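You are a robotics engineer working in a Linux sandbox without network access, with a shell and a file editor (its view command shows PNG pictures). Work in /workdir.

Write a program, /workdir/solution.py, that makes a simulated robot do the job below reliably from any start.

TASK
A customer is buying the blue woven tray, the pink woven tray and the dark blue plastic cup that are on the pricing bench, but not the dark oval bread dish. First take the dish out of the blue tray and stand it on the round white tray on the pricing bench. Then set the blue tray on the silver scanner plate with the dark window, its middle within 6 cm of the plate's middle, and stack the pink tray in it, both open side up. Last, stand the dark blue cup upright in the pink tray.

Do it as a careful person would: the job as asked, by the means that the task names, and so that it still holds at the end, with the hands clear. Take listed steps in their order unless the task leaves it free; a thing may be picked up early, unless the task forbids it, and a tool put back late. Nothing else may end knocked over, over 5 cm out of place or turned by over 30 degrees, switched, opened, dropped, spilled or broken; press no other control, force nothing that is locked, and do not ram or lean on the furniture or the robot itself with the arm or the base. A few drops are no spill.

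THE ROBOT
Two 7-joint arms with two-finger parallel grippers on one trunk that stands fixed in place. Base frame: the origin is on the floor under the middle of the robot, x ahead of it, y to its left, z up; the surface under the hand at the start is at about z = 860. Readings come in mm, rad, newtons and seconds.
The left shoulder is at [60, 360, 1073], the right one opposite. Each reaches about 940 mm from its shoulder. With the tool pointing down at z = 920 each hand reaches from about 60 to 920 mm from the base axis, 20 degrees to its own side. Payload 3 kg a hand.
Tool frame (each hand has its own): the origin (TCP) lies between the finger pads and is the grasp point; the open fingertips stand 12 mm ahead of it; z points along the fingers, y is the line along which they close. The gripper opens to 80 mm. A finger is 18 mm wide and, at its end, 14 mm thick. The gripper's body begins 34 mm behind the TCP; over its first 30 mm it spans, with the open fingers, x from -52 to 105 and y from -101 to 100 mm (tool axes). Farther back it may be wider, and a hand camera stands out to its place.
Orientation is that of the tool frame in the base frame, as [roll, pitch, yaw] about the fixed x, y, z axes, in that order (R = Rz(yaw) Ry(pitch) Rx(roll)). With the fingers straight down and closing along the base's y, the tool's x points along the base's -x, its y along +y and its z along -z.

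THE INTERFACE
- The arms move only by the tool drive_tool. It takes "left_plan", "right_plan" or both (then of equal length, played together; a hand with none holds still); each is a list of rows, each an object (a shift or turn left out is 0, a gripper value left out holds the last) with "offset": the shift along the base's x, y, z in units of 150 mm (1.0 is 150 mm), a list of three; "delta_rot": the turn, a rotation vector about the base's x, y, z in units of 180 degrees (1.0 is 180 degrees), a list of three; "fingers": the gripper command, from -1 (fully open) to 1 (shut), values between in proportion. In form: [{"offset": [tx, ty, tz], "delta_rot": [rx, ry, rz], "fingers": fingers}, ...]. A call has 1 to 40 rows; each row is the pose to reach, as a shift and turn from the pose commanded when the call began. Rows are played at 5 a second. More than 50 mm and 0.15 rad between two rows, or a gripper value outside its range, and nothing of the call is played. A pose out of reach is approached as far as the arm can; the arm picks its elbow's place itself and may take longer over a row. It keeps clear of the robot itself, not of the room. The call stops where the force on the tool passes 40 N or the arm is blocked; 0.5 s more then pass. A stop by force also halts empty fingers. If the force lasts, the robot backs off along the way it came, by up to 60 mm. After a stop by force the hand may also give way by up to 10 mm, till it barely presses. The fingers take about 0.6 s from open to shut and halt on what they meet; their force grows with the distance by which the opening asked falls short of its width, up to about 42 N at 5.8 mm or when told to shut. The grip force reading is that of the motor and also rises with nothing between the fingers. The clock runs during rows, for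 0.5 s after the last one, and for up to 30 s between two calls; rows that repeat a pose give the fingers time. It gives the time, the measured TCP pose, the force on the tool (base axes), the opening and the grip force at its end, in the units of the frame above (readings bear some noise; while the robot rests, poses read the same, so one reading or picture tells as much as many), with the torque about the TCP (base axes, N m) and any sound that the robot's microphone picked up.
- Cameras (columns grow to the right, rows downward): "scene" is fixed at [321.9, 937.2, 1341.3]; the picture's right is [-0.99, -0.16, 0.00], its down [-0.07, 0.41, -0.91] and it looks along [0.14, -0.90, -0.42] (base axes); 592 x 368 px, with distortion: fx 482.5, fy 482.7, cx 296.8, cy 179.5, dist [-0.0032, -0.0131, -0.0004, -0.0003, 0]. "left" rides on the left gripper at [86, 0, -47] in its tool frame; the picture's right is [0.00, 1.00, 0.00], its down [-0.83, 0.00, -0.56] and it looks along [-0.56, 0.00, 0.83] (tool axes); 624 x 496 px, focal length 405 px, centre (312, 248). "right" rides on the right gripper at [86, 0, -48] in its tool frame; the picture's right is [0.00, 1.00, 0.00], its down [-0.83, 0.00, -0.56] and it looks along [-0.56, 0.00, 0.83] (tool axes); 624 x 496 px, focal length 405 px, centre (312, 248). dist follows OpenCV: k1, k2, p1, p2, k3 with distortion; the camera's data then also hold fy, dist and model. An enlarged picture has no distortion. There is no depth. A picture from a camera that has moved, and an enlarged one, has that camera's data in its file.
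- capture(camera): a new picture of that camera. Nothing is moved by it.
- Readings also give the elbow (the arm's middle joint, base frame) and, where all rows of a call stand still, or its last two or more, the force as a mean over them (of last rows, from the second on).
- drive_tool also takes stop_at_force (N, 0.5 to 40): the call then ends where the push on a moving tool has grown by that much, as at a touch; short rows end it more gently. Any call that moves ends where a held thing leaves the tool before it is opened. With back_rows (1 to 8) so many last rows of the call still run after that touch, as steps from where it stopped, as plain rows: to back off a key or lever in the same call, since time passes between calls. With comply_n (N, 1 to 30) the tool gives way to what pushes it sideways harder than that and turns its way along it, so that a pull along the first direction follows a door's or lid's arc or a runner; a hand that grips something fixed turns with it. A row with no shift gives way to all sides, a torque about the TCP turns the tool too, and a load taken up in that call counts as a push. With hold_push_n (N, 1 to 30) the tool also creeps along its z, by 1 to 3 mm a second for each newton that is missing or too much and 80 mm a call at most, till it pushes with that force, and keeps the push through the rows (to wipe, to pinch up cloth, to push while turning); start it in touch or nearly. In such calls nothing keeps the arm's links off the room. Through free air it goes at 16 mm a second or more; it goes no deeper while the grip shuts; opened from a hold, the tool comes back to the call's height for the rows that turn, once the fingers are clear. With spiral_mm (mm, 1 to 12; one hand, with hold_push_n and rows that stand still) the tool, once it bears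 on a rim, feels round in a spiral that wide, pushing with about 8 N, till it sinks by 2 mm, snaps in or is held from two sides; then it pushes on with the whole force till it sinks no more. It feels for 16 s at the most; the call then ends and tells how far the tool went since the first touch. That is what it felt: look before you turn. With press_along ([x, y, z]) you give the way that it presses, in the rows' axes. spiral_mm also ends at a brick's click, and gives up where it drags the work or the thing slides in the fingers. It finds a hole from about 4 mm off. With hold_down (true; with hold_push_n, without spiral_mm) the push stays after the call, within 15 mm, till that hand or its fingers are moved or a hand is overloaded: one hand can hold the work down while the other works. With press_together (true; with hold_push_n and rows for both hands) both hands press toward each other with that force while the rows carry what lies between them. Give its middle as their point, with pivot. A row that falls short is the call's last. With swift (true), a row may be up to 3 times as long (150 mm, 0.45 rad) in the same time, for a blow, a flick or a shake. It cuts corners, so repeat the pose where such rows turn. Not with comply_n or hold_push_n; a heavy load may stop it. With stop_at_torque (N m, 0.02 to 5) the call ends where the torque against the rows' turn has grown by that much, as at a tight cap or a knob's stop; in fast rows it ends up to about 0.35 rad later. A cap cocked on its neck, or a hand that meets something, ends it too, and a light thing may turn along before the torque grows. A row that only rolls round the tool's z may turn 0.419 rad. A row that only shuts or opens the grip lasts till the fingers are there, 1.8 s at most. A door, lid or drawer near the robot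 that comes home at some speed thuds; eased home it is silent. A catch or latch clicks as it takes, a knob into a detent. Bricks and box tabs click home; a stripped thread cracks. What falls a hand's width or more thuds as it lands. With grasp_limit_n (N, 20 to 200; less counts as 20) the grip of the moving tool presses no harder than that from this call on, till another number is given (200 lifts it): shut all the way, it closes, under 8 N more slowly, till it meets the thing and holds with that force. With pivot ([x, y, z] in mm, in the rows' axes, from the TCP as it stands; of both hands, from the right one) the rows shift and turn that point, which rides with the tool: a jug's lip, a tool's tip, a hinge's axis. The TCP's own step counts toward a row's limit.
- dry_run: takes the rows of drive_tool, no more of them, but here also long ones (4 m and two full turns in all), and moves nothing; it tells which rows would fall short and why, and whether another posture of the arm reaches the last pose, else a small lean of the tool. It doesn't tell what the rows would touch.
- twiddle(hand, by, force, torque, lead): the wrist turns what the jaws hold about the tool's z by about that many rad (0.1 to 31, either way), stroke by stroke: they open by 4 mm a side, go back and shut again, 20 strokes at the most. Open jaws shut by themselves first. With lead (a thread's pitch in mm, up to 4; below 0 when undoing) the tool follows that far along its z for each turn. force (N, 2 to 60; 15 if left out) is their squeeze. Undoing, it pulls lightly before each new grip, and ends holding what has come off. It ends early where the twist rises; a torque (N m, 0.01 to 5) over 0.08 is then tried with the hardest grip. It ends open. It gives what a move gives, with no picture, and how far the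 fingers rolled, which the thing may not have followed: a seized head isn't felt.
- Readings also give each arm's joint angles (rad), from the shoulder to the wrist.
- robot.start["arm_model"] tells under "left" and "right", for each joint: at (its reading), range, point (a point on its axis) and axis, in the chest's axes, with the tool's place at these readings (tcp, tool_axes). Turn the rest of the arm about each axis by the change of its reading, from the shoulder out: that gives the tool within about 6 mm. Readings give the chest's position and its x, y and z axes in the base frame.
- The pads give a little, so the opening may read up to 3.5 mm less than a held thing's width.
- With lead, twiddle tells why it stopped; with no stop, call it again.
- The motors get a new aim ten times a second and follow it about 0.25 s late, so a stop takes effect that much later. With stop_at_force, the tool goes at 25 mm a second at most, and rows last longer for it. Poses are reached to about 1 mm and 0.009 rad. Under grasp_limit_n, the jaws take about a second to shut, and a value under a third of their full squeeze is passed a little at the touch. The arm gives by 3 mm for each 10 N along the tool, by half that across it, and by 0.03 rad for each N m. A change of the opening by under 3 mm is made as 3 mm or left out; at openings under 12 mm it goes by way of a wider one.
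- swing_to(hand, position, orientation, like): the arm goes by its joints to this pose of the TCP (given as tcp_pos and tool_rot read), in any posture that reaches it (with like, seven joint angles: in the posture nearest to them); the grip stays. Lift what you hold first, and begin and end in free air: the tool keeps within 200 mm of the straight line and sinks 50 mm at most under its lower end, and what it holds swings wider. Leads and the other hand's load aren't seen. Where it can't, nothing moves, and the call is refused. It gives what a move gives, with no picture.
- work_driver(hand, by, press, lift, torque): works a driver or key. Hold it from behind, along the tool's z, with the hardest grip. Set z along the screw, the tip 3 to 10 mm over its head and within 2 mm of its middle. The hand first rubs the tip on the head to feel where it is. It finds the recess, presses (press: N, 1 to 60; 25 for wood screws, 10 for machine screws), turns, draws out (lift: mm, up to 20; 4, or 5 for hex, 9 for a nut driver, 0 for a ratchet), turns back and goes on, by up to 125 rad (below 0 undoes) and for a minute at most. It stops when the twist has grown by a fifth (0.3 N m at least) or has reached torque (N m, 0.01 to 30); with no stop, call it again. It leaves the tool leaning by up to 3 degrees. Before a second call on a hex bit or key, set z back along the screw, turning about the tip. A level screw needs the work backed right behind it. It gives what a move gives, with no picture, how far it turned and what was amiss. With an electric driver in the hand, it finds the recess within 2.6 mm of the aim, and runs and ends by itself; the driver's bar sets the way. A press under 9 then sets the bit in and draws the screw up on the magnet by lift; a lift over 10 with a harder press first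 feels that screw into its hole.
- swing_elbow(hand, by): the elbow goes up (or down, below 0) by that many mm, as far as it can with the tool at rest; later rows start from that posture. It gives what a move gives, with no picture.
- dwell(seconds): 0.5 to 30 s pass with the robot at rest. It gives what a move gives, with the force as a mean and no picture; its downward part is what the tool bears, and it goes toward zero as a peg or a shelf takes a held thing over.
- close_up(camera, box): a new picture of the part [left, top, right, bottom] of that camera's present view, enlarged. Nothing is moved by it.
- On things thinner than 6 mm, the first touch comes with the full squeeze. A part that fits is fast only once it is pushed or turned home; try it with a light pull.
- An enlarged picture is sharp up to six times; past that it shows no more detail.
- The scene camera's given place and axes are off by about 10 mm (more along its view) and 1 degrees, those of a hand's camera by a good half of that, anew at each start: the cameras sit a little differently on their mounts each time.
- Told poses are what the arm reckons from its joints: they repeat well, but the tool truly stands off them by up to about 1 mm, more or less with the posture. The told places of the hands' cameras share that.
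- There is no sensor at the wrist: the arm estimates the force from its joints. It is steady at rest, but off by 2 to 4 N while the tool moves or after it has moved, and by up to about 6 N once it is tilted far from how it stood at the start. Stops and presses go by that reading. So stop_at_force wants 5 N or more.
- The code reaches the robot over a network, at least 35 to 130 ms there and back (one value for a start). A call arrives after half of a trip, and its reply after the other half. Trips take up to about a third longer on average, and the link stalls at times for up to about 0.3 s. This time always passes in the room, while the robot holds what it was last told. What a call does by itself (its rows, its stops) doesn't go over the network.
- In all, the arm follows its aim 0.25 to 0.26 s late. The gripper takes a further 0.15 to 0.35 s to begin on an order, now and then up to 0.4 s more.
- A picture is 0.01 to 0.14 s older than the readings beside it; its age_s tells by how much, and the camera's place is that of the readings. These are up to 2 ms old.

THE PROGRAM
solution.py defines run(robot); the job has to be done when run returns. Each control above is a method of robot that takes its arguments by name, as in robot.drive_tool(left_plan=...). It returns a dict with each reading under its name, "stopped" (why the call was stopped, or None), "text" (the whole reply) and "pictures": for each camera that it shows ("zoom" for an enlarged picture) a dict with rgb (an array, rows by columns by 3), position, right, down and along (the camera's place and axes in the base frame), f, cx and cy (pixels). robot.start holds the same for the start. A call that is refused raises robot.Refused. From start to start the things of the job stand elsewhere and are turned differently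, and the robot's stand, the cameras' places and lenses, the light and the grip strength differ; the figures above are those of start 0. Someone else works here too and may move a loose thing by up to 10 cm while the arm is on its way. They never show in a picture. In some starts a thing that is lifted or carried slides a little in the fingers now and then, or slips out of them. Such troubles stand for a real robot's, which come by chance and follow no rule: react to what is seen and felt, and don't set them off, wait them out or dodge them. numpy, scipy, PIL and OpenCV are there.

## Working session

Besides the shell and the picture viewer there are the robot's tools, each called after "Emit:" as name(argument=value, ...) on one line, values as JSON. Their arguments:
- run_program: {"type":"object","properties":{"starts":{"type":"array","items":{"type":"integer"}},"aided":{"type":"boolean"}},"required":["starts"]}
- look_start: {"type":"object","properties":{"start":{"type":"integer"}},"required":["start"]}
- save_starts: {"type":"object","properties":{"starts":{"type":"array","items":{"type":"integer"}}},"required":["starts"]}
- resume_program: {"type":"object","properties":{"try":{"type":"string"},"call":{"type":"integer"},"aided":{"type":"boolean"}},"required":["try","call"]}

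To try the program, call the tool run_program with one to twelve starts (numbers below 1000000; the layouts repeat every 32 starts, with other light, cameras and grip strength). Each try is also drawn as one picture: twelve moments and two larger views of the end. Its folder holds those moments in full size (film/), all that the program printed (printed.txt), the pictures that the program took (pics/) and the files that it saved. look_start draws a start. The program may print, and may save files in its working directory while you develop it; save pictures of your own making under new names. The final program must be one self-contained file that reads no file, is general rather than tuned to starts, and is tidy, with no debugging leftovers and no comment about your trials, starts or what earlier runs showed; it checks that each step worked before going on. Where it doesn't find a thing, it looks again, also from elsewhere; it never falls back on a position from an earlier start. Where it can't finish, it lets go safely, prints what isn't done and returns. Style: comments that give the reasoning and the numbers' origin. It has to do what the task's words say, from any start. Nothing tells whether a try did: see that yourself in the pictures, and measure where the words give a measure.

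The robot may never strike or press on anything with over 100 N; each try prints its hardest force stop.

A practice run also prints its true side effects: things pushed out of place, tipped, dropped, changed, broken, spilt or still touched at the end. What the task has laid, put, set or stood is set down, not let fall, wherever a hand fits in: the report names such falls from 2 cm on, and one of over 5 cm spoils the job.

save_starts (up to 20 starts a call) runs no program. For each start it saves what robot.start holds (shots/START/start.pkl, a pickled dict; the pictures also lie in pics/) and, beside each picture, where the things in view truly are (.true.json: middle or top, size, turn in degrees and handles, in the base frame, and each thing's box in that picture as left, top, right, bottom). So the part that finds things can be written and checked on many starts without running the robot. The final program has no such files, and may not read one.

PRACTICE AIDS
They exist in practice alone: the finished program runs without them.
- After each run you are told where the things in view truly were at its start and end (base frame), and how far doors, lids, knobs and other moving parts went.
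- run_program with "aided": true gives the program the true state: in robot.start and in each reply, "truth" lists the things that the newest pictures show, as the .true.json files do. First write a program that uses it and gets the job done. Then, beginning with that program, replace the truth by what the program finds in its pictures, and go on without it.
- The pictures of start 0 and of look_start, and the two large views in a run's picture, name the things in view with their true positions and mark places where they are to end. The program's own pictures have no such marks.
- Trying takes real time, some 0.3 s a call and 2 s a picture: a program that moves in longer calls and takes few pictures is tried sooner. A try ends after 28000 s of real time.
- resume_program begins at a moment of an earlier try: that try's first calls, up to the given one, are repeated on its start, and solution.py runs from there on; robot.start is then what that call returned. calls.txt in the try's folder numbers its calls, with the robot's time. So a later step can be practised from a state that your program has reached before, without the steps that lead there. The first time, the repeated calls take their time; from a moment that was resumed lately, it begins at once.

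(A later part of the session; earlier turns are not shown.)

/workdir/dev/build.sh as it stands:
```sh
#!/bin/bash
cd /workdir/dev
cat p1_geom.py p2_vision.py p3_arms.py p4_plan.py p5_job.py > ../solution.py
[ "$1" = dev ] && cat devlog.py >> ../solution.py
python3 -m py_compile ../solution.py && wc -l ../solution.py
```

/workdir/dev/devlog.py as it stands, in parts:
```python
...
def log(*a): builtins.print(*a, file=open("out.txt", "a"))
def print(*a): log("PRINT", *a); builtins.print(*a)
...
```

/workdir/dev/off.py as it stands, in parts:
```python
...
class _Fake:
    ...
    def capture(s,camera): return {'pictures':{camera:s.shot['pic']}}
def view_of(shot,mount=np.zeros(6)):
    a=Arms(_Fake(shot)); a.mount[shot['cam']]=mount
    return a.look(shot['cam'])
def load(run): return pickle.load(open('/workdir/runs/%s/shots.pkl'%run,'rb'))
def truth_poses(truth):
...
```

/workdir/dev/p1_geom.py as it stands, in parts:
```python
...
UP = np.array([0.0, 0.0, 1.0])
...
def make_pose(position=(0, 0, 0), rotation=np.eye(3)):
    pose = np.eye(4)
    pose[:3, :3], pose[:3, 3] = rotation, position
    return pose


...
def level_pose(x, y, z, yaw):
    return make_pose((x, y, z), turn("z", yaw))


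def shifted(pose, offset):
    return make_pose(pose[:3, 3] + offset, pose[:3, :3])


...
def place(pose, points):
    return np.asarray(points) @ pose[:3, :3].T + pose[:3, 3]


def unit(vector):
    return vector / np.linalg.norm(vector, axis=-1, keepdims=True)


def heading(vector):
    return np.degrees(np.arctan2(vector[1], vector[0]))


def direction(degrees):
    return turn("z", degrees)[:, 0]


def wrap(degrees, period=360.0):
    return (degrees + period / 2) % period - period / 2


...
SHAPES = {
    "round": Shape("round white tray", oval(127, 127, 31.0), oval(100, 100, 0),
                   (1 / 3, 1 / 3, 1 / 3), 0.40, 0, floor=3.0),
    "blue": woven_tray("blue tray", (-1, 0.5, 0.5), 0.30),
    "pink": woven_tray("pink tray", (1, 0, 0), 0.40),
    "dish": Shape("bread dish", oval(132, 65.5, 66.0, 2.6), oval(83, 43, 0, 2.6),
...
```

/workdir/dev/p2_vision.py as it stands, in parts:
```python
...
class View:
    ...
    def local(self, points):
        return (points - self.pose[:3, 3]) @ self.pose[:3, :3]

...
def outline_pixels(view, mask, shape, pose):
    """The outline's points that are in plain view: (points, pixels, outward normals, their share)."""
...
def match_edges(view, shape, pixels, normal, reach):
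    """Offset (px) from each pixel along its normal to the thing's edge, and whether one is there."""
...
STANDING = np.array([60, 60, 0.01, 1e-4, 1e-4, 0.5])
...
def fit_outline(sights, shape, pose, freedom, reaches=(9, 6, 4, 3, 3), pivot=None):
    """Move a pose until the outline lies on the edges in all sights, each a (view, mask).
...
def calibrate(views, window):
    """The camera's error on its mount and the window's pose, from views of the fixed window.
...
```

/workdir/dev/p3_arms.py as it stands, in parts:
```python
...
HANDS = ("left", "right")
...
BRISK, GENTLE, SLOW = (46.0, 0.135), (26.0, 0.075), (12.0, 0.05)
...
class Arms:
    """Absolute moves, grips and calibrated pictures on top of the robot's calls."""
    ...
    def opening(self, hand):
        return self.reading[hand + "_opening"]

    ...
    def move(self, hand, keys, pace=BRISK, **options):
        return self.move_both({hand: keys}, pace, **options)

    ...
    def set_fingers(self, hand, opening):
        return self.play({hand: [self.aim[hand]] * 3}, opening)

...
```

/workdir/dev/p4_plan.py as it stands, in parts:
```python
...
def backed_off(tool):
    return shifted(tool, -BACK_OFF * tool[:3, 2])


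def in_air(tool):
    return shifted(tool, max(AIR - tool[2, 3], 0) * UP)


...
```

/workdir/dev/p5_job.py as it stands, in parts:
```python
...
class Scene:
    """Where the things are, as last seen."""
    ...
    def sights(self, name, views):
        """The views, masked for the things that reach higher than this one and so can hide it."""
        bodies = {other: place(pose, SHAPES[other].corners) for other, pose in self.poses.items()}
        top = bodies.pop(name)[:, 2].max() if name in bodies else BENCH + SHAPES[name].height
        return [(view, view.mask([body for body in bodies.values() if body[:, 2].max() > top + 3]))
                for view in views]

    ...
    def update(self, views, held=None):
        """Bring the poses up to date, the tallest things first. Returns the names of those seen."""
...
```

```bash
cd /workdir; cut -c1-230 runs/008_start20/out.txt | sed -n '71,140p'
cat > dev/ov.py <<'E'
# overlay: python3 ov.py run n [n...]  (n = call number of the update)
exec(open('/workdir/dev/off.py').read())
def records(run):
    S=load(run); shots=[s for s in S if 'pic' in s]
    def views(rec,key):
        out=[]
        for T in rec[key]:
            s=[s for s in shots if s['n']<=rec['n'] and np.allclose(s['pic']['position'],T[:3,3],atol=1e-6)][-1]
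            v=view_of(s,rec['mount'][s['cam']]); v.shot=s; out.append(v)
        return out
    return [(r,views(r,'update' if 'update' in r else 'grip')) for r in S if 'pic' not in r]
def overlay(v,poses,plate,k=2):
    im=cv2.resize(v.shot['pic']['rgb'][...,::-1],None,fx=k,fy=k,interpolation=cv2.INTER_CUBIC)
    sc=Scene(plate); sc.poses=dict(poses)
    cs,_=cv2.findContours(v.covered,cv2.RETR_LIST,cv2.CHAIN_APPROX_SIMPLE); cv2.drawContours(im,[c*k for c in cs],-1,(0,255,255),1)
    for n,p in poses.items():
        _,m=sc.sights(n,[v])[0]
        pts,px,nm,_=outline_pixels(v,m,SHAPES[n],p)
        if len(px)<3: continue
        ms,st=match_edges(v,SHAPES[n],px,nm,3)
        for q,a,b in zip(px,ms,st): cv2.circle(im,tuple(int(round(x)) for x in (q+.5)*k-.5),1,(0,255,0) if b and abs(a)<1.7 else (0,0,255),-1)
    return im
if __name__=='__main__':
    R=records(sys.argv[1]); ims=[]
    for n in map(int,sys.argv[2:]):
        r,vs=[x for x in R if x[0]['n']==n and 'update' in x[0]][-1]
        ims.append(np.hstack([cv2.resize(overlay(v,{**r['before'],**r['after']},r['plate']),None,fx=.75,fy=.75,interpolation=cv2.INTER_AREA) for v in vs[-2:]]))
    cv2.imwrite('/workdir/view/ov.png',np.vstack(ims))
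E
python3 dev/ov.py 008_start20 41 46
```

```text
  #82 t121.0 r n5 [597.7, -297.9, 976.7] F [1.4, -0.9, -2.5] op 44.1 0.0 
 see#84 round 427,-156,860 y0 t0 [0.81 1.00] | blue 598,-458,860 y180 t0 [0.29 0.90] | pink 671,374,860 y123 t0 [0.26 1.00] | dish 412,-157,863 y90 t0 [1.00 0.79] | cup 417,75,860 y1 t0 [0.29 1.00]
    true 
  #85 t125.3 r n5 [597.5, -327.7, 914.4] F [0.9, -0.5, -1.9] op 44.1 0.0 
  #86 t127.1 r n3 [597.6, -327.8, 914.6] F [-0.3, -0.3, -0.1] op 5.3 22.6 
  #87 t128.6 r n4 [597.3, -327.8, 943.9] F [-0.6, -0.1, -3.4] op 5.3 22.9 
 grip blue d [ 0.6 -0.2 -0.5] [-3.4  0.4  0.4] centre [ 599.1 -459.4  927.4] y-179.5 t3.3
 see#89 round 427,-156,860 y-0 t0 [0.81 1.00] | pink 671,374,860 y123 t0 [0.26 1.00] | dish 412,-156,863 y90 t0 [1.00 0.81] | cup 417,75,860 y1 t0 [0.29 1.00]
    true tray 600,-456,856 y0 t7
  #90 t135.2 r n21 [538.7, -192.0, 1003.1] F [2.7, -0.3, -4.8] op 5.5 23.4 
  #91 t139.8 r n20 [628.0, -150.4, 988.0] F [2.5, 0.9, -3.0] op 5.5 22.9 
 grip blue d [ 4.1 -2.4 -0.1] [16.4 -0.3 -0.1] centre [ 744.2 -146.7  927.8] y-90.5 t16.3
 see#93 round 427,-156,860 y-0 t0 [0.61 1.00] | pink 671,374,860 y123 t0 [0.26 1.00] | dish 412,-156,863 y90 t0 [0.77 0.80] | cup 417,75,860 y1 t0 [0.29 1.00]
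    true tray 747,-150,857 y89 t17
  #94 t145.7 r n7 [629.8, -154.6, 955.4] F [1.9, 1.5, -1.6] op 5.5 22.9 
 final goal (759.0 -150.1 862.0 y-90.0 t0.0) put (630.6 -154.9 914.6 y-90.3 t154.0)
  #95 t148.2 r n8 [631.0, -154.6, 917.1] F [0.7, 0.7, 2.4] op 5.1 23.0 
  #96 t149.9 r n3 [630.7, -155.0, 914.2] F [2.0, 1.9, -0.3] op 44.3 0.0 
  #97 t151.3 r n4 [585.7, -154.7, 969.2] F [1.7, 1.7, -1.2] op 44.3 0.1 
  #98 t153.1 r n5 [586.0, -155.0, 1120.4] F [1.7, 0.0, -0.8] op 44.3 0.0 
 see#101 round 428,-158,860 y-0 t0 [0.77 0.95] | blue 761,-153,862 y-90 t0 [0.75 0.88] | pink 672,374,860 y123 t0 [1.00 1.00] | dish 415,-158,870 y91 t7 [1.00 0.83] | cup 418,75,860 y1 t0 [1.00 0.89]
    true tray 764,-152,862 y90 t0
PLAN dish right c0.0 pick (473.2 -153.1 931.8 y-89.0 t152.3) goal (412.7 -157.7 863.0 y90.0 t0.0) put (472.7 -157.6 919.0 y-90.0 t150.0) (False,)
  #103 t160.6 r n13 [504.6, -144.8, 1119.6] F [0.7, -0.3, -1.8] op 80.0 0.2 
  #104 t162.0 r n4 [504.3, -144.9, 993.5] F [0.6, -0.2, -1.5] op 44.1 0.0 
 see#106 round 427,-155,860 y-0 t0 [0.66 0.90] | dish 413,-156,863 y90 t0 [0.90 0.73] | cup 418,76,860 y1 t0 [1.00 0.78]
    true 
  #107 t166.6 r n6 [472.8, -154.9, 922.3] F [0.3, 0.9, -2.2] op 44.1 0.0 
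  #108 t168.2 r n3 [472.2, -156.0, 922.1] F [0.2, 1.1, -1.1] op 2.9 23.0 
  #109 t169.7 r n4 [472.3, -155.0, 951.9] F [0.0, 2.4, -2.6] op 3.0 22.7 
 grip dish d [-0.6 -1.  -0.1] [0.6 0.4 0.7] centre [ 411.2 -155.8  926.8] y90.5 t0.8
 see#111 round 427,-155,860 y-0 t0 [0.62 1.00] | cup 418,76,860 y1 t0 [1.00 0.93]
    true dish 413,-155,893 y90 t0
  #112 t171.3 r n3 [472.7, -154.6, 969.9] F [0.1, 0.7, -2.5] op 3.0 23.3 
 final goal (411.9 -155.5 863.0 y90.0 t0.0) put (472.8 -154.9 918.6 y-90.3 t150.6)
  #113 t174.3 r n7 [473.6, -154.8, 921.5] F [0.5, -1.2, 5.1] op 3.0 22.8 
  #114 t176.5 r n3 [473.6, -154.8, 921.7] F [1.4, -0.3, -1.2] op 44.1 0.1 
  #115 t178.0 r n4 [506.9, -154.3, 979.8] F [1.4, 1.5, -1.6] op 44.1 0.0 
  #116 t179.6 r n5 [507.0, -154.1, 1120.1] F [-0.2, 1.3, -0.8] op 44.1 0.1 
 see#119 round 428,-158,860 y-0 t0 [0.78 0.96] | blue 762,-153,862 y-90 t0 [0.75 0.89] | pink 672,373,860 y123 t0 [1.00 1.00] | dish 413,-155,866 y91 t6 [1.00 0.75] | cup 418,75,860 y1 t0 [1.00 0.88]
    true dish 414,-155,863 y90 t0
PLAN dish right c0.0 pick (473.1 -151.6 925.1 y-89.4 t149.9) goal (412.9 -157.7 863.0 y90.0 t0.0) put (472.9 -157.7 919.0 y-90.0 t150.0) (False,)
  #121 t187.4 r n13 [508.0, -144.2, 1120.1] F [-1.4, 1.4, -2.8] op 80.0 0.1 
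  #122 t189.0 r n4 [507.3, -144.7, 985.4] F [-0.3, -0.1, -1.3] op 44.1 0.1 
 see#124 round 427,-156,860 y-0 t0 [0.66 0.89] | dish 412,-155,863 y90 t0 [0.93 0.75] | cup 417,76,860 y1 t0 [1.00 0.81]
    true 
  #125 t193.4 r n6 [472.7, -154.4, 921.6] F [0.0, 1.5, -2.0] op 44.1 0.1 
  #126 t195.4 r n3 [472.6, -154.4, 921.4] F [-0.1, 1.3, -2.1] op 3.0 22.9 
  #127 t196.9 r n4 [472.1, -154.3, 951.7] F [-0.9, 1.0, -1.7] op 3.0 22.8 
 grip dish d [-1.5 -1.8 -1.1] [-0.4  0.6  0.8] centre [ 410.1 -155.7  925.4] y90.2 t0.9
 see#129 round 427,-156,860 y-0 t0 [0.61 1.00] | cup 417,76,860 y1 t0 [1.00 0.91]
    true dish 411,-155,891 y90 t0
  #130 t198.5 r n3 [473.7, -153.9, 970.5] F [-1.3, 2.0, -2.8] op 3.0 23.0 
 final goal (411.7 -155.7 863.0 y90.0 t0.0) put (473.8 -154.1 919.0 y-90.4 t150.0)
  #131 t201.5 r n6 [474.5, -153.6, 923.1] F [-0.5, -0.7, 8.7] op 2.9 23.1 
  #132 t203.9 r n3 [474.4, -153.6, 923.6] F [0.6, 1.0, -2.3] op 44.1 0.1 
  #133 t205.4 r n4 [508.8, -153.7, 980.0] F [0.1, -0.3, -2.3] op 44.1 0.0 
  #134 t207.0 r n5 [508.6, -153.1, 1120.5] F [-0.3, 0.1, -1.6] op 44.1 0.1 
 see#137 round 428,-157,860 y-0 t0 [0.72 0.95] | blue 762,-152,862 y-90 t0 [0.75 0.89] | pink 672,374,860 y123 t0 [1.00 1.00] | dish 412,-154,863 y90 t0 [1.00 0.73] | cup 418,75,860 y1 t0 [1.00 0.89]
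    true dish 413,-154,863 y90 t0
PLAN pink left c0.7 pick (563.2 302.4 914.0 y123.2 t154.0) goal (761.6 -152.4 868.0 y90.0 t0.0) put (631.1 -152.3 944.0 y90.0 t159.0) (False,)
  #139 t213.9 l n11 [537.6, 285.8, 1120.2] F [-1.5, 0.6, -1.6] op 80.0 0.1 
  #140 t215.5 l n5 [537.7, 285.1, 976.5] F [-1.2, 1.0, -0.9] op 44.1 0.1 
 see#142 round 429,-159,860 y-0 t0 [0.81 1.00] | blue 763,-155,862 y-90 t0 [1.00 0.87] | pink 675,369,860 y124 t0 [0.32 0.87] | dish 411,-151,861 y90 t2 [0.97 0.77] | cup 418,76,860 y1 t0 [0.89 0.86]
    true 
  #143 t219.8 l n5 [566.3, 297.0, 914.4] F [-1.8, 1.0, 0.0] op 44.1 0.1 
  #144 t222.7 l n3 [566.4, 297.0, 914.2] F [-1.2, 1.5, 0.7] op 4.0 23.6 
  #145 t224.1 l n4 [566.2, 296.0, 942.7] F [-1.4, 0.3, -3.1] op 3.2 22.6 
 grip pink d [ 0.2 -0.4 -0.3] [-6.1 -1.4  0.7] centre [670.6 369.  904.3] y124.7 t6.6
 see#147 round 429,-159,860 y-0 t0 [0.80 0.99] | blue 763,-155,862 y-90 t0 [1.00 0.88] | dish 411,-150,861 y90 t2 [0.97 0.78] | cup 418,76,860 y1 t0 [0.89 0.85]
```

View /workdir/view/ov.png

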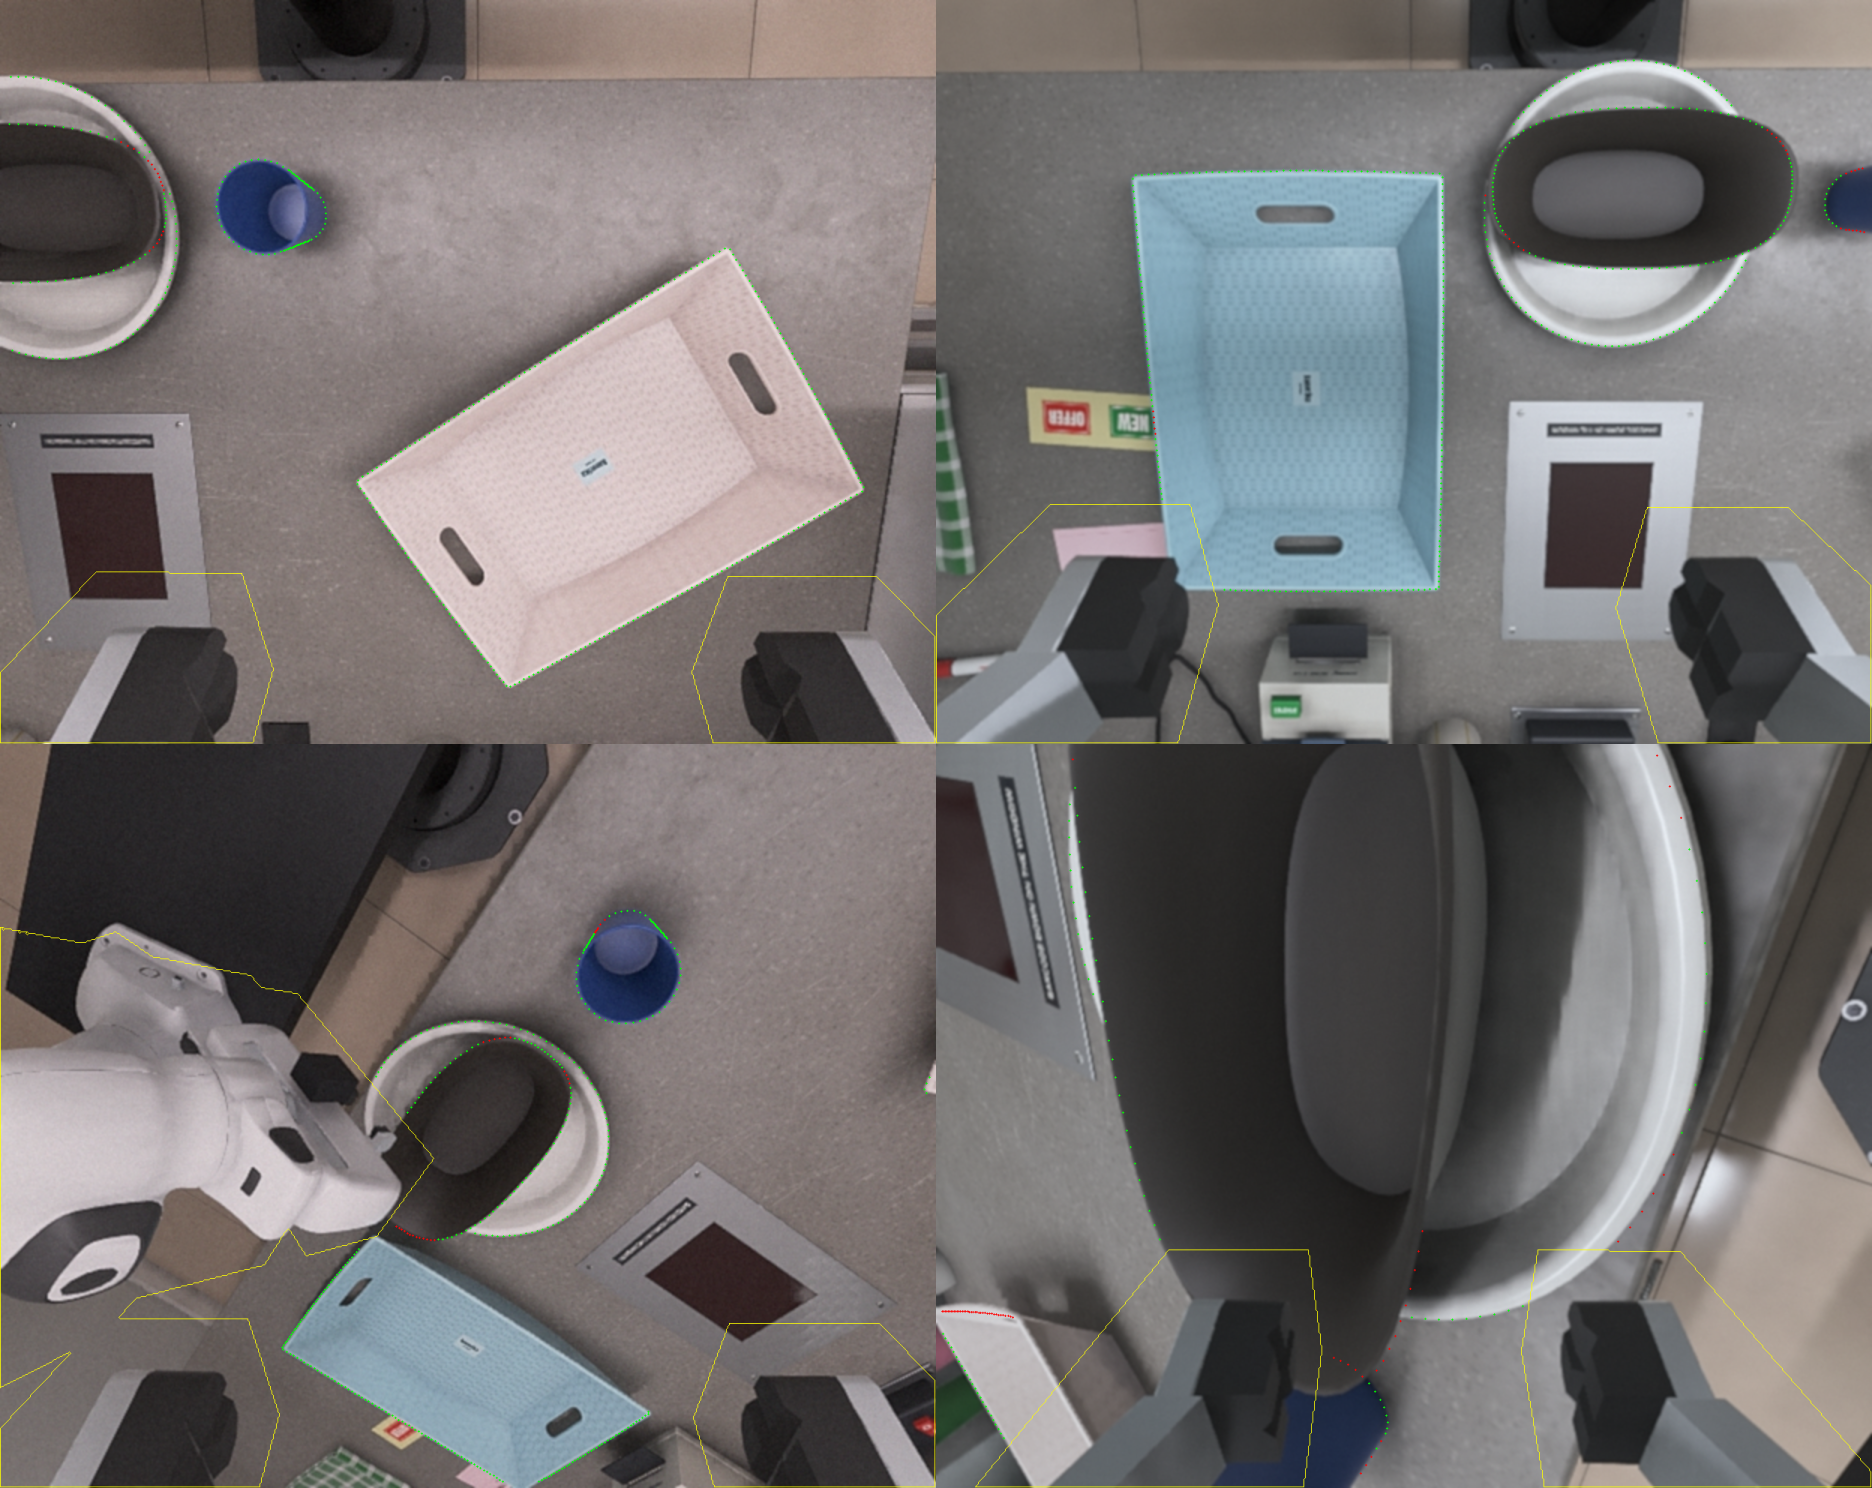

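```bash
cd /workdir; python3 dev/ov.py 008_start20 89 93; cut -c1-200 runs/008_start20/out.txt | sed -n '141,175p'
```

```text
    true tray 669,371,855 y-56 t7
  #148 t232.6 l n37 [631.9, -154.1, 996.7] F [-0.1, 1.1, -2.4] op 3.2 23.0 
 grip pink d [-3.   1.8 -0.6] [ 0.3  1.5 -0.5] centre [ 761.8 -155.1  972.1] y88.5 t0.9
 see#150 round 428,-159,860 y-0 t0 [0.62 1.00] | blue 762,-155,862 y-90 t0 [0.36 0.96] | dish 412,-149,863 y89 t0 [0.72 0.79]
    true tray 763,-152,937 y268 t1
  #151 t234.3 l n3 [631.7, -156.4, 998.6] F [-0.5, 1.4, -2.7] op 3.2 22.8 
 final goal (762.1 -154.6 868.0 y89.7 t0.0) put (632.3 -156.7 945.6 y89.6 t159.0)
  #152 t237.2 l n8 [632.2, -157.1, 945.5] F [-0.8, 0.5, -0.9] op 3.0 22.9 
  #153 t238.9 l n3 [631.8, -156.9, 945.6] F [-1.2, 0.8, 0.4] op 43.9 0.0 
  #154 t240.3 l n4 [595.0, -156.6, 1005.2] F [0.0, 0.8, -0.8] op 43.9 0.1 
  #155 t241.8 l n4 [595.5, -156.6, 1120.1] F [-0.2, 0.5, -0.1] op 43.9 0.1 
 see#158 round 428,-157,860 y-0 t0 [0.78 0.94] | pink 762,-152,868 y90 t1 [0.75 0.88] | dish 414,-156,870 y91 t7 [1.00 0.83] | cup 418,75,860 y1 t0 [1.00 0.88]
    true tray 765,-152,866 y270 t0
PLAN dish right c0.0 pick (472.0 -151.6 931.5 y-89.3 t152.3) goal (412.7 -157.5 863.0 y90.0 t0.0) put (472.7 -157.5 919.0 y-90.0 t150.0) (False,)
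  #160 t249.3 r n13 [503.7, -143.4, 1119.7] F [-0.7, 1.4, -1.3] op 80.0 0.1 
  #161 t250.8 r n4 [503.3, -144.3, 993.1] F [1.5, 0.7, -3.0] op 44.1 0.1 
 see#163 round 427,-156,860 y-0 t0 [0.66 0.88] | dish 411,-154,863 y90 t0 [0.90 0.73] | cup 417,76,860 y1 t0 [1.00 0.79]
    true 
  #164 t255.4 r n6 [471.0, -154.4, 922.2] F [-0.4, 0.8, -0.9] op 44.1 0.1 
  #165 t257.2 r n3 [471.1, -154.4, 922.0] F [-0.4, 0.8, -0.9] op 2.9 23.0 
  #166 t258.7 r n4 [471.0, -154.5, 951.6] F [-0.4, 0.8, -0.7] op 3.0 22.8 
 grip dish d [-1.2 -1.1  0.5] [0.3 0.6 0.8] centre [ 410.2 -155.5  926.9] y90.2 t0.8
 see#168 round 427,-156,860 y-0 t0 [0.60 1.00] | cup 418,76,860 y1 t0 [1.00 0.90]
    true dish 412,-154,894 y90 t0
  #169 t260.3 r n3 [472.5, -153.6, 968.8] F [-0.3, 0.9, -3.9] op 2.7 22.9 
 final goal (411.8 -155.7 863.0 y90.0 t0.0) put (472.5 -154.5 918.0 y-90.3 t150.3)
  #170 t263.0 r n7 [473.2, -154.3, 932.4] F [0.5, 1.4, 0.1] op 2.7 23.3 stopped in row 6 (right hand): the force on the tool changed by as much as was asked; the commanded pose now l
  #171 t264.6 r n3 [472.5, -154.7, 931.3] F [0.6, 1.6, -1.6] op 43.7 0.0 
  #172 t266.1 r n4 [506.8, -153.7, 992.4] F [-0.1, 0.6, -1.1] op 43.7 0.0 
  #173 t267.5 r n4 [506.9, -153.4, 1119.0] F [-0.5, 0.8, -0.8] op 43.7 0.2 
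 see#176 round 428,-157,860 y-0 t0 [0.70 1.00] | pink 761,-152,868 y90 t1 [0.75 0.93] | dish 406,-155,863 y90 t0 [1.00 0.73] | cup 417,75,860 y1 t0 [1.00 0.88]
    true dish 407,-154,863 y90 t0
PLAN cup right c1.2 pick (412.3 40.5 949.0 y-8.6 t174.5) goal (761.9 -152.4 872.5 y-0.4 t0.0) put (755.7 -186.4 958.5 y-10.4 t174.5) (False,)
  #178 t277.6 r n24 [410.8, 34.1, 1119.2] F [0.6, 1.8, -1.8] op 79.6 0.1 
  #179 t279.1 r n4 [411.1, 33.8, 1018.1] F [1.4, 0.0, -1.7] op 43.7 0.1 
```

View /workdir/view/ov.png

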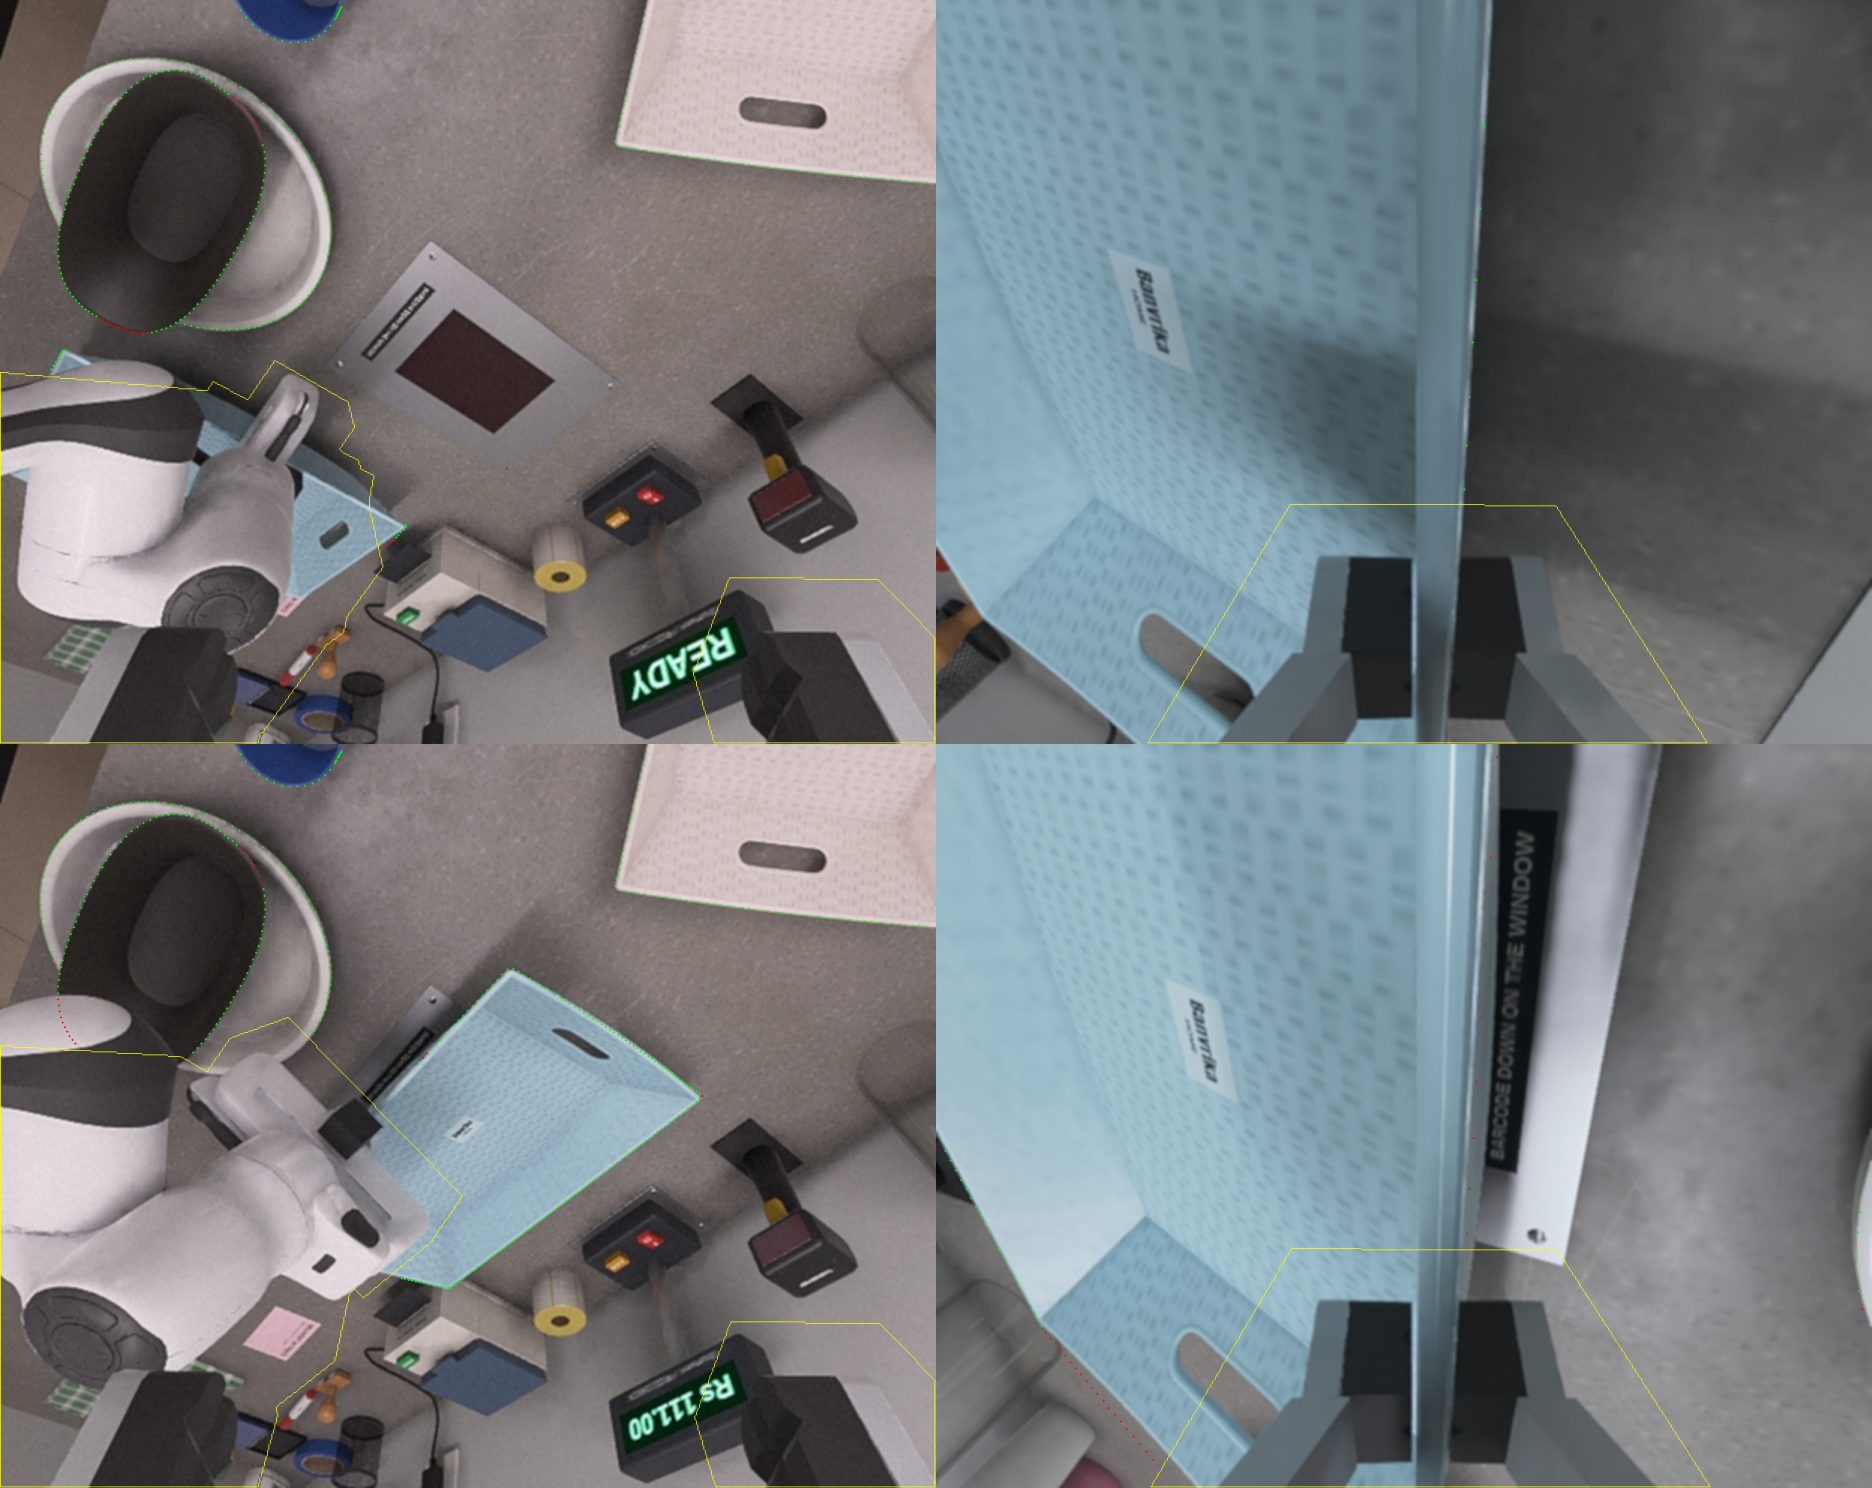

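```bash
cd /workdir/dev
cat > e4.py <<'E'
def run(robot):
    arms=Arms(robot); h='right'
    def tray():
        r=robot.capture(camera=h)
        t=min([t for t in r['truth'] if t['name']=='woven tray'],key=lambda t:t['centre'][1]); return t
    sh=SHAPES['blue']
    t=tray()
    for bearing,side in ((90,-1),(-90,-1)):
      for z,off in ((54,0),(47,0),(41,0),(54,30),(47,30),(54,-30),(47,-30),(58,0),(50,0)):
        T=level_pose(*t['centre'][:2],860,wrap(t['yaw']+90,180))
        out,along=direction(bearing),direction(bearing+90); lean=np.radians(26)
        x=np.array([-1.,0,0]); zz=-(out*np.sin(lean)+UP*np.cos(lean))
        pick=T@make_pose(out*(130.5-(54-z)*np.tan(lean))+UP*z+off*along,np.c_[x,np.cross(zz,x),zz])
        hv=backed_off(pick)
        arms.move(h,[in_air(hv),hv] if (z,off)==(54,0) else [hv],opening=44)
        arms.move(h,[pick],GENTLE); arms.set_fingers(h,0); o1=arms.opening(h)
        arms.move(h,[shifted(pick,100*UP)],GENTLE); t2=tray()
        log('RES',bearing,z,off,'op',o1,arms.opening(h),'tilt',t2['tilt'],t2['centre'],t2['yaw'])
        arms.move(h,[shifted(pick,-2*UP)],GENTLE); arms.set_fingers(h,44); arms.move(h,[hv],GENTLE); t=tray()
      arms.move(h,[in_air(hv)])
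E
cat p1_geom.py p2_vision.py p3_arms.py p4_plan.py p5_job.py e4.py devlog.py > ../solution.py; grep -n "^ *\(77\|78\|79\|80\)\b" ../runs/008_start20/calls.txt | cut -c1-150; head -5 ../runs/008_start20/calls.txt | cut -c1-150; wc -l ../runs/008_start20/calls.txt
```

```text
77:77 111.9 s drive_tool
78:78 112.1 s capture
79:79 112.2 s capture
80:80 116.9 s dry_run
1 2.6 s drive_tool
2 2.7 s capture
3 2.9 s capture
4 5.3 s drive_tool
5 5.5 s capture
186 ../runs/008_start20/calls.txt
```

Emit:
resume_program(try="008_start20", call=77, aided=true)

```text
start 20: the program ran to its end; ended at 331 s after 165 calls; force stops 0; side effects: none; picture: runs/009_start20/film.png
truly, at the start (base frame, mm): bread dish middle [600.0, -460.0, 898.0], turned 0.0 degrees; round tray middle [429.0, -158.0, 876.0], turned 92.0 degrees; woven tray middle [600.0, -460.0, 891.0], turned -90.0 degrees; scanner plate top [760.0, -150.0, 862.0], turned -90.0 degrees; woven tray middle [674.0, 374.0, 891.0], turned -147.0 degrees; plastic cup middle [419.0, 75.0, 910.0], turned -177.0 degrees; new tray top [674.0, 374.0, 864.0], turned -147.0 degrees; barcode scanner trigger middle [1006.0, 25.0, 985.0], turned to -0.0 degrees (shut 0.0, open 12.0); barcode scanner middle [1040.0, 25.0, 956.0], turned -90.0 degrees; promotion sticker middle [642.0, -645.0, 861.0], turned -94.0 degrees; lid middle [1055.0, 200.0, 1027.0], turned -80.0 degrees; print key middle [913.0, -478.0, 949.0], slid to -0.0 (shut 0.0, open 3.0); backing card middle [640.0, -680.0, 860.0], turned -94.0 degrees
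truly, at the end (base frame, mm): bread dish middle [418.0, -128.0, 897.0], turned 71.0 degrees; round tray middle [427.0, -146.0, 876.0], turned 92.0 degrees; woven tray middle [616.0, -376.0, 892.0], turned -84.0 degrees; scanner plate top [760.0, -150.0, 862.0], turned -90.0 degrees; woven tray middle [674.0, 374.0, 891.0], turned -147.0 degrees; plastic cup middle [419.0, 75.0, 910.0], turned -177.0 degrees; new tray top [674.0, 374.0, 864.0], turned -147.0 degrees; promotion sticker middle [642.0, -645.0, 861.0], turned -94.0 degrees; backing card middle [640.0, -680.0, 860.0], turned -94.0 degrees; promotion sticker middle [638.0, -715.0, 861.0], turned -94.0 degrees; print key middle [913.0, -478.0, 949.0], slid to -0.0 (shut 0.0, open 3.0); delivery docket middle [800.0, -680.0, 860.0], turned -86.0 degrees; ticket printer middle [965.0, -440.0, 902.0], turned -90.0 degrees; rubber stamp middle [930.0, -730.0, 899.0], turned -95.0 degrees; printer lid middle [1016.0, -440.0, 958.0], turned to -0.0 degrees (shut 0.0, open 95.0); label roll middle [1004.0, -440.0, 910.0], turned -90.0 degrees
truly, parts that move: barcode scanner trigger turns from 0 (shut) to 12 (open) degrees: -0 at the start, -0 to -0 on the way, -0 at the end; print key slides from 0 (shut) to 3 (open) mm: -0 at the start, -0 to -0 on the way, -0 at the end; price checker switch turns from -12 (shut) to 12 (open) degrees: 12 at the start, 12 to 12 on the way, 12 at the end; printer lid turns from 0 (shut) to 95 (open) degrees: -0 at the start, -0 to -0 on the way, -0 at the end; clear key slides from 0 (shut) to 3 (open) mm: -0 at the start, -0 to -0 on the way, -0 at the end; left stock cupboard door turns from 0 (shut) to 108 (open) degrees: 0 at the start, 0 to 0 on the way, 0 at the end
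```

```bash
cd /workdir; grep -a "RES\|Trace\|Error" runs/009_start20/out.txt; grep -a "stopped\|short" runs/009_start20/out.txt | head
```

```text
RES 90 54 0 op 3.4 3.0 tilt 6 [599.0, -456.0, 979.0] -90.0
RES 90 47 0 op 1.7 1.7 tilt 1 [600.0, -457.0, 989.0] -90.0
RES 90 41 0 op 1.7 5.1 tilt 18 [600.0, -451.0, 933.0] -90.0
RES 90 54 30 op 2.9 0.0 tilt 0 [601.0, -447.0, 892.0] -91.0
RES 90 47 30 op 1.7 1.7 tilt 1 [601.0, -413.0, 989.0] -91.0
RES 90 54 -30 op 3.2 0.0 tilt 0 [608.0, -413.0, 892.0] -87.0
RES 90 47 -30 op 1.7 1.7 tilt 1 [611.0, -421.0, 988.0] -86.0
RES 90 58 0 op 5.1 0.0 tilt 0 [610.0, -408.0, 892.0] -85.0
RES 90 50 0 op 1.7 1.7 tilt 2 [610.0, -374.0, 988.0] -84.0
RES -90 54 0 op 2.1 2.1 tilt 2 [610.0, -375.0, 986.0] -84.0
RES -90 47 0 op 1.7 1.7 tilt 1 [611.0, -375.0, 988.0] -84.0
RES -90 41 0 op 1.7 4.6 tilt 11 [611.0, -375.0, 954.0] -84.0
RES -90 54 30 op 1.7 1.7 tilt 1 [613.0, -374.0, 988.0] -84.0
RES -90 47 30 op 1.7 1.7 tilt 1 [614.0, -374.0, 989.0] -84.0
RES -90 54 -30 op 1.7 1.7 tilt 1 [615.0, -375.0, 988.0] -84.0
RES -90 47 -30 op 1.7 1.7 tilt 1 [615.0, -376.0, 989.0] -84.0
RES -90 58 0 op 5.1 5.1 tilt 15 [616.0, -386.0, 959.0] -84.0
RES -90 50 0 op 1.7 1.7 tilt 1 [615.0, -376.0, 989.0] -84.0
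  #68 t203.2 r n5 [602.4, -288.5, 1017.9] F [-0.4, 0.4, -3.5] op 0.0 17.8 stopped in row 5 (right hand): the held thing left the tool; the commanded pose is now the measured one
```

```bash
cd /workdir/dev
cat > t7.py <<'E'
__name__='x'
exec(open('/workdir/dev/ov.py').read())
# scenes: list of (poses, views)
scenes=[]
for run in ('007_start4','007_start20'):
    S=load(run); T={}
    for s in S: T.update(truth_poses(s['truth']))
    VS=[]
    for hand in HANDS:
        sh=[s for s in S if s['cam']==hand]
        m,w=calibrate([view_of(s) for s in sh],T['plate'])
        VS+=[view_of(s,m) for s in sh]
    pl=T.pop('plate'); scenes.append((T,VS,pl))
R=records('008_start20')
def vs(*ns): return [v for n in ns for v in [x for x in R if x[0]['n']==n and 'update' in x[0]][-1][1]]
T=dict(scenes[1][0]); pl=scenes[1][2]
scenes.append((dict(T),vs(20,25),pl))
T['dish']=level_pose(414,-156,863,90); scenes.append((dict(T),vs(41,46),pl))
T['dish']=level_pose(413,-156,863,90); scenes.append((dict(T),vs(59,64,84),pl))
T['blue']=level_pose(764,-152,862,90); scenes.append((dict(T),vs(101,106),pl))
T['dish']=level_pose(413,-154,863,90); scenes.append((dict(T),vs(137,142),pl))
def fit_rim(names,K):
    sh=SHAPES[names[0]]
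    ang=np.abs(wrap(heading((sh.rim/np.abs(sh.rim).max(0)).T),180)); knots=np.linspace(0,90,K)
    W=np.array([np.interp(ang,knots,np.eye(K)[k]) for k in range(K)]).T
    tang=np.roll(sh.rim,-1,0)-np.roll(sh.rim,1,0); nrm=unit(np.cross(tang,UP)); rim0=sh.rim.copy()
    x=np.zeros(2*K)
    for it in range(6):
        rows=[];res=[]
        for n in names:
          s=SHAPES[n]; s.rim=rim0+nrm*(W@x[:K])[:,None]+UP*(W@x[K:])[:,None]
          for T,VS,pl in scenes:
            sc=Scene(pl); sc.poses=T; ss=sc.sights(n,VS)
            pose=fit_outline(ss,s,T[n],STANDING*[.03,.03,1,1,1,.02],(4,3)).pose
            for v,m in ss:
                pts,px,nm,_=outline_pixels(v,m,s,pose)
                if len(pts)<5: continue
                idx=cKDTree(place(pose,s.rim)).query(pts)[1]
                loc=v.local(pts); scale=v.f/loc[:,2]
                ms,st=match_edges(v,s,px,nm,(6 if it<3 else 3)*round(max(np.median(scale),1)))
                bp=np.c_[nm,-(nm*loc[:,:2]).sum(1)/loc[:,2]]*scale[:,None]@v.pose[:3,:3].T@pose[:3,:3]
                noise=np.hypot(.6,.8*scale)
                J=np.c_[(bp*nrm[idx]).sum(1)[:,None]*W[idx],bp[:,2:]*W[idx]]/noise[:,None]
                rows.append(J[st]); res.append((ms/noise)[st])
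        J=np.vstack(rows); r=np.concatenate(res); d=np.zeros(2*K)
        for _ in range(5):
            w=1/(1+((r-J@d)/1.5)**2)**2
            d=np.linalg.solve(J.T@(J*w[:,None])+.2*np.eye(2*K),J.T@(w*r))
        x+=d
    print(names,'n',len(r),'mad',np.median(np.abs(r)),'\n dr',x[:K],'\n dz',x[K:])
fit_rim(['dish'],7); fit_rim(['blue'],7); fit_rim(['pink'],7); fit_rim(['round'],2)
E
python3 t7.py
```

```text
['dish'] n 1797 mad 0.29968497516792986 
 dr [ 0.31  0.05 -0.45 -0.32 -0.12  0.06 -0.02] 
 dz [-3.29 -0.54  0.58  0.58  0.39  0.24  0.25]
['blue'] n 3051 mad 0.227556259600204 
 dr [1.62 1.57 1.14 0.3  0.79 0.79 0.87] 
 dz [-5.77 -5.31 -3.76 -0.   -0.29 -0.62 -1.07]
['pink'] n 2304 mad 0.17912087144639818 
 dr [1.94 1.71 1.25 0.32 0.67 0.61 0.58] 
 dz [-7.21 -6.3  -4.73  0.27  0.23 -0.33 -0.25]
['round'] n 2483 mad 0.3326854877045081 
 dr [0.09 1.03] 
 dz [-0.05 -1.94]
```

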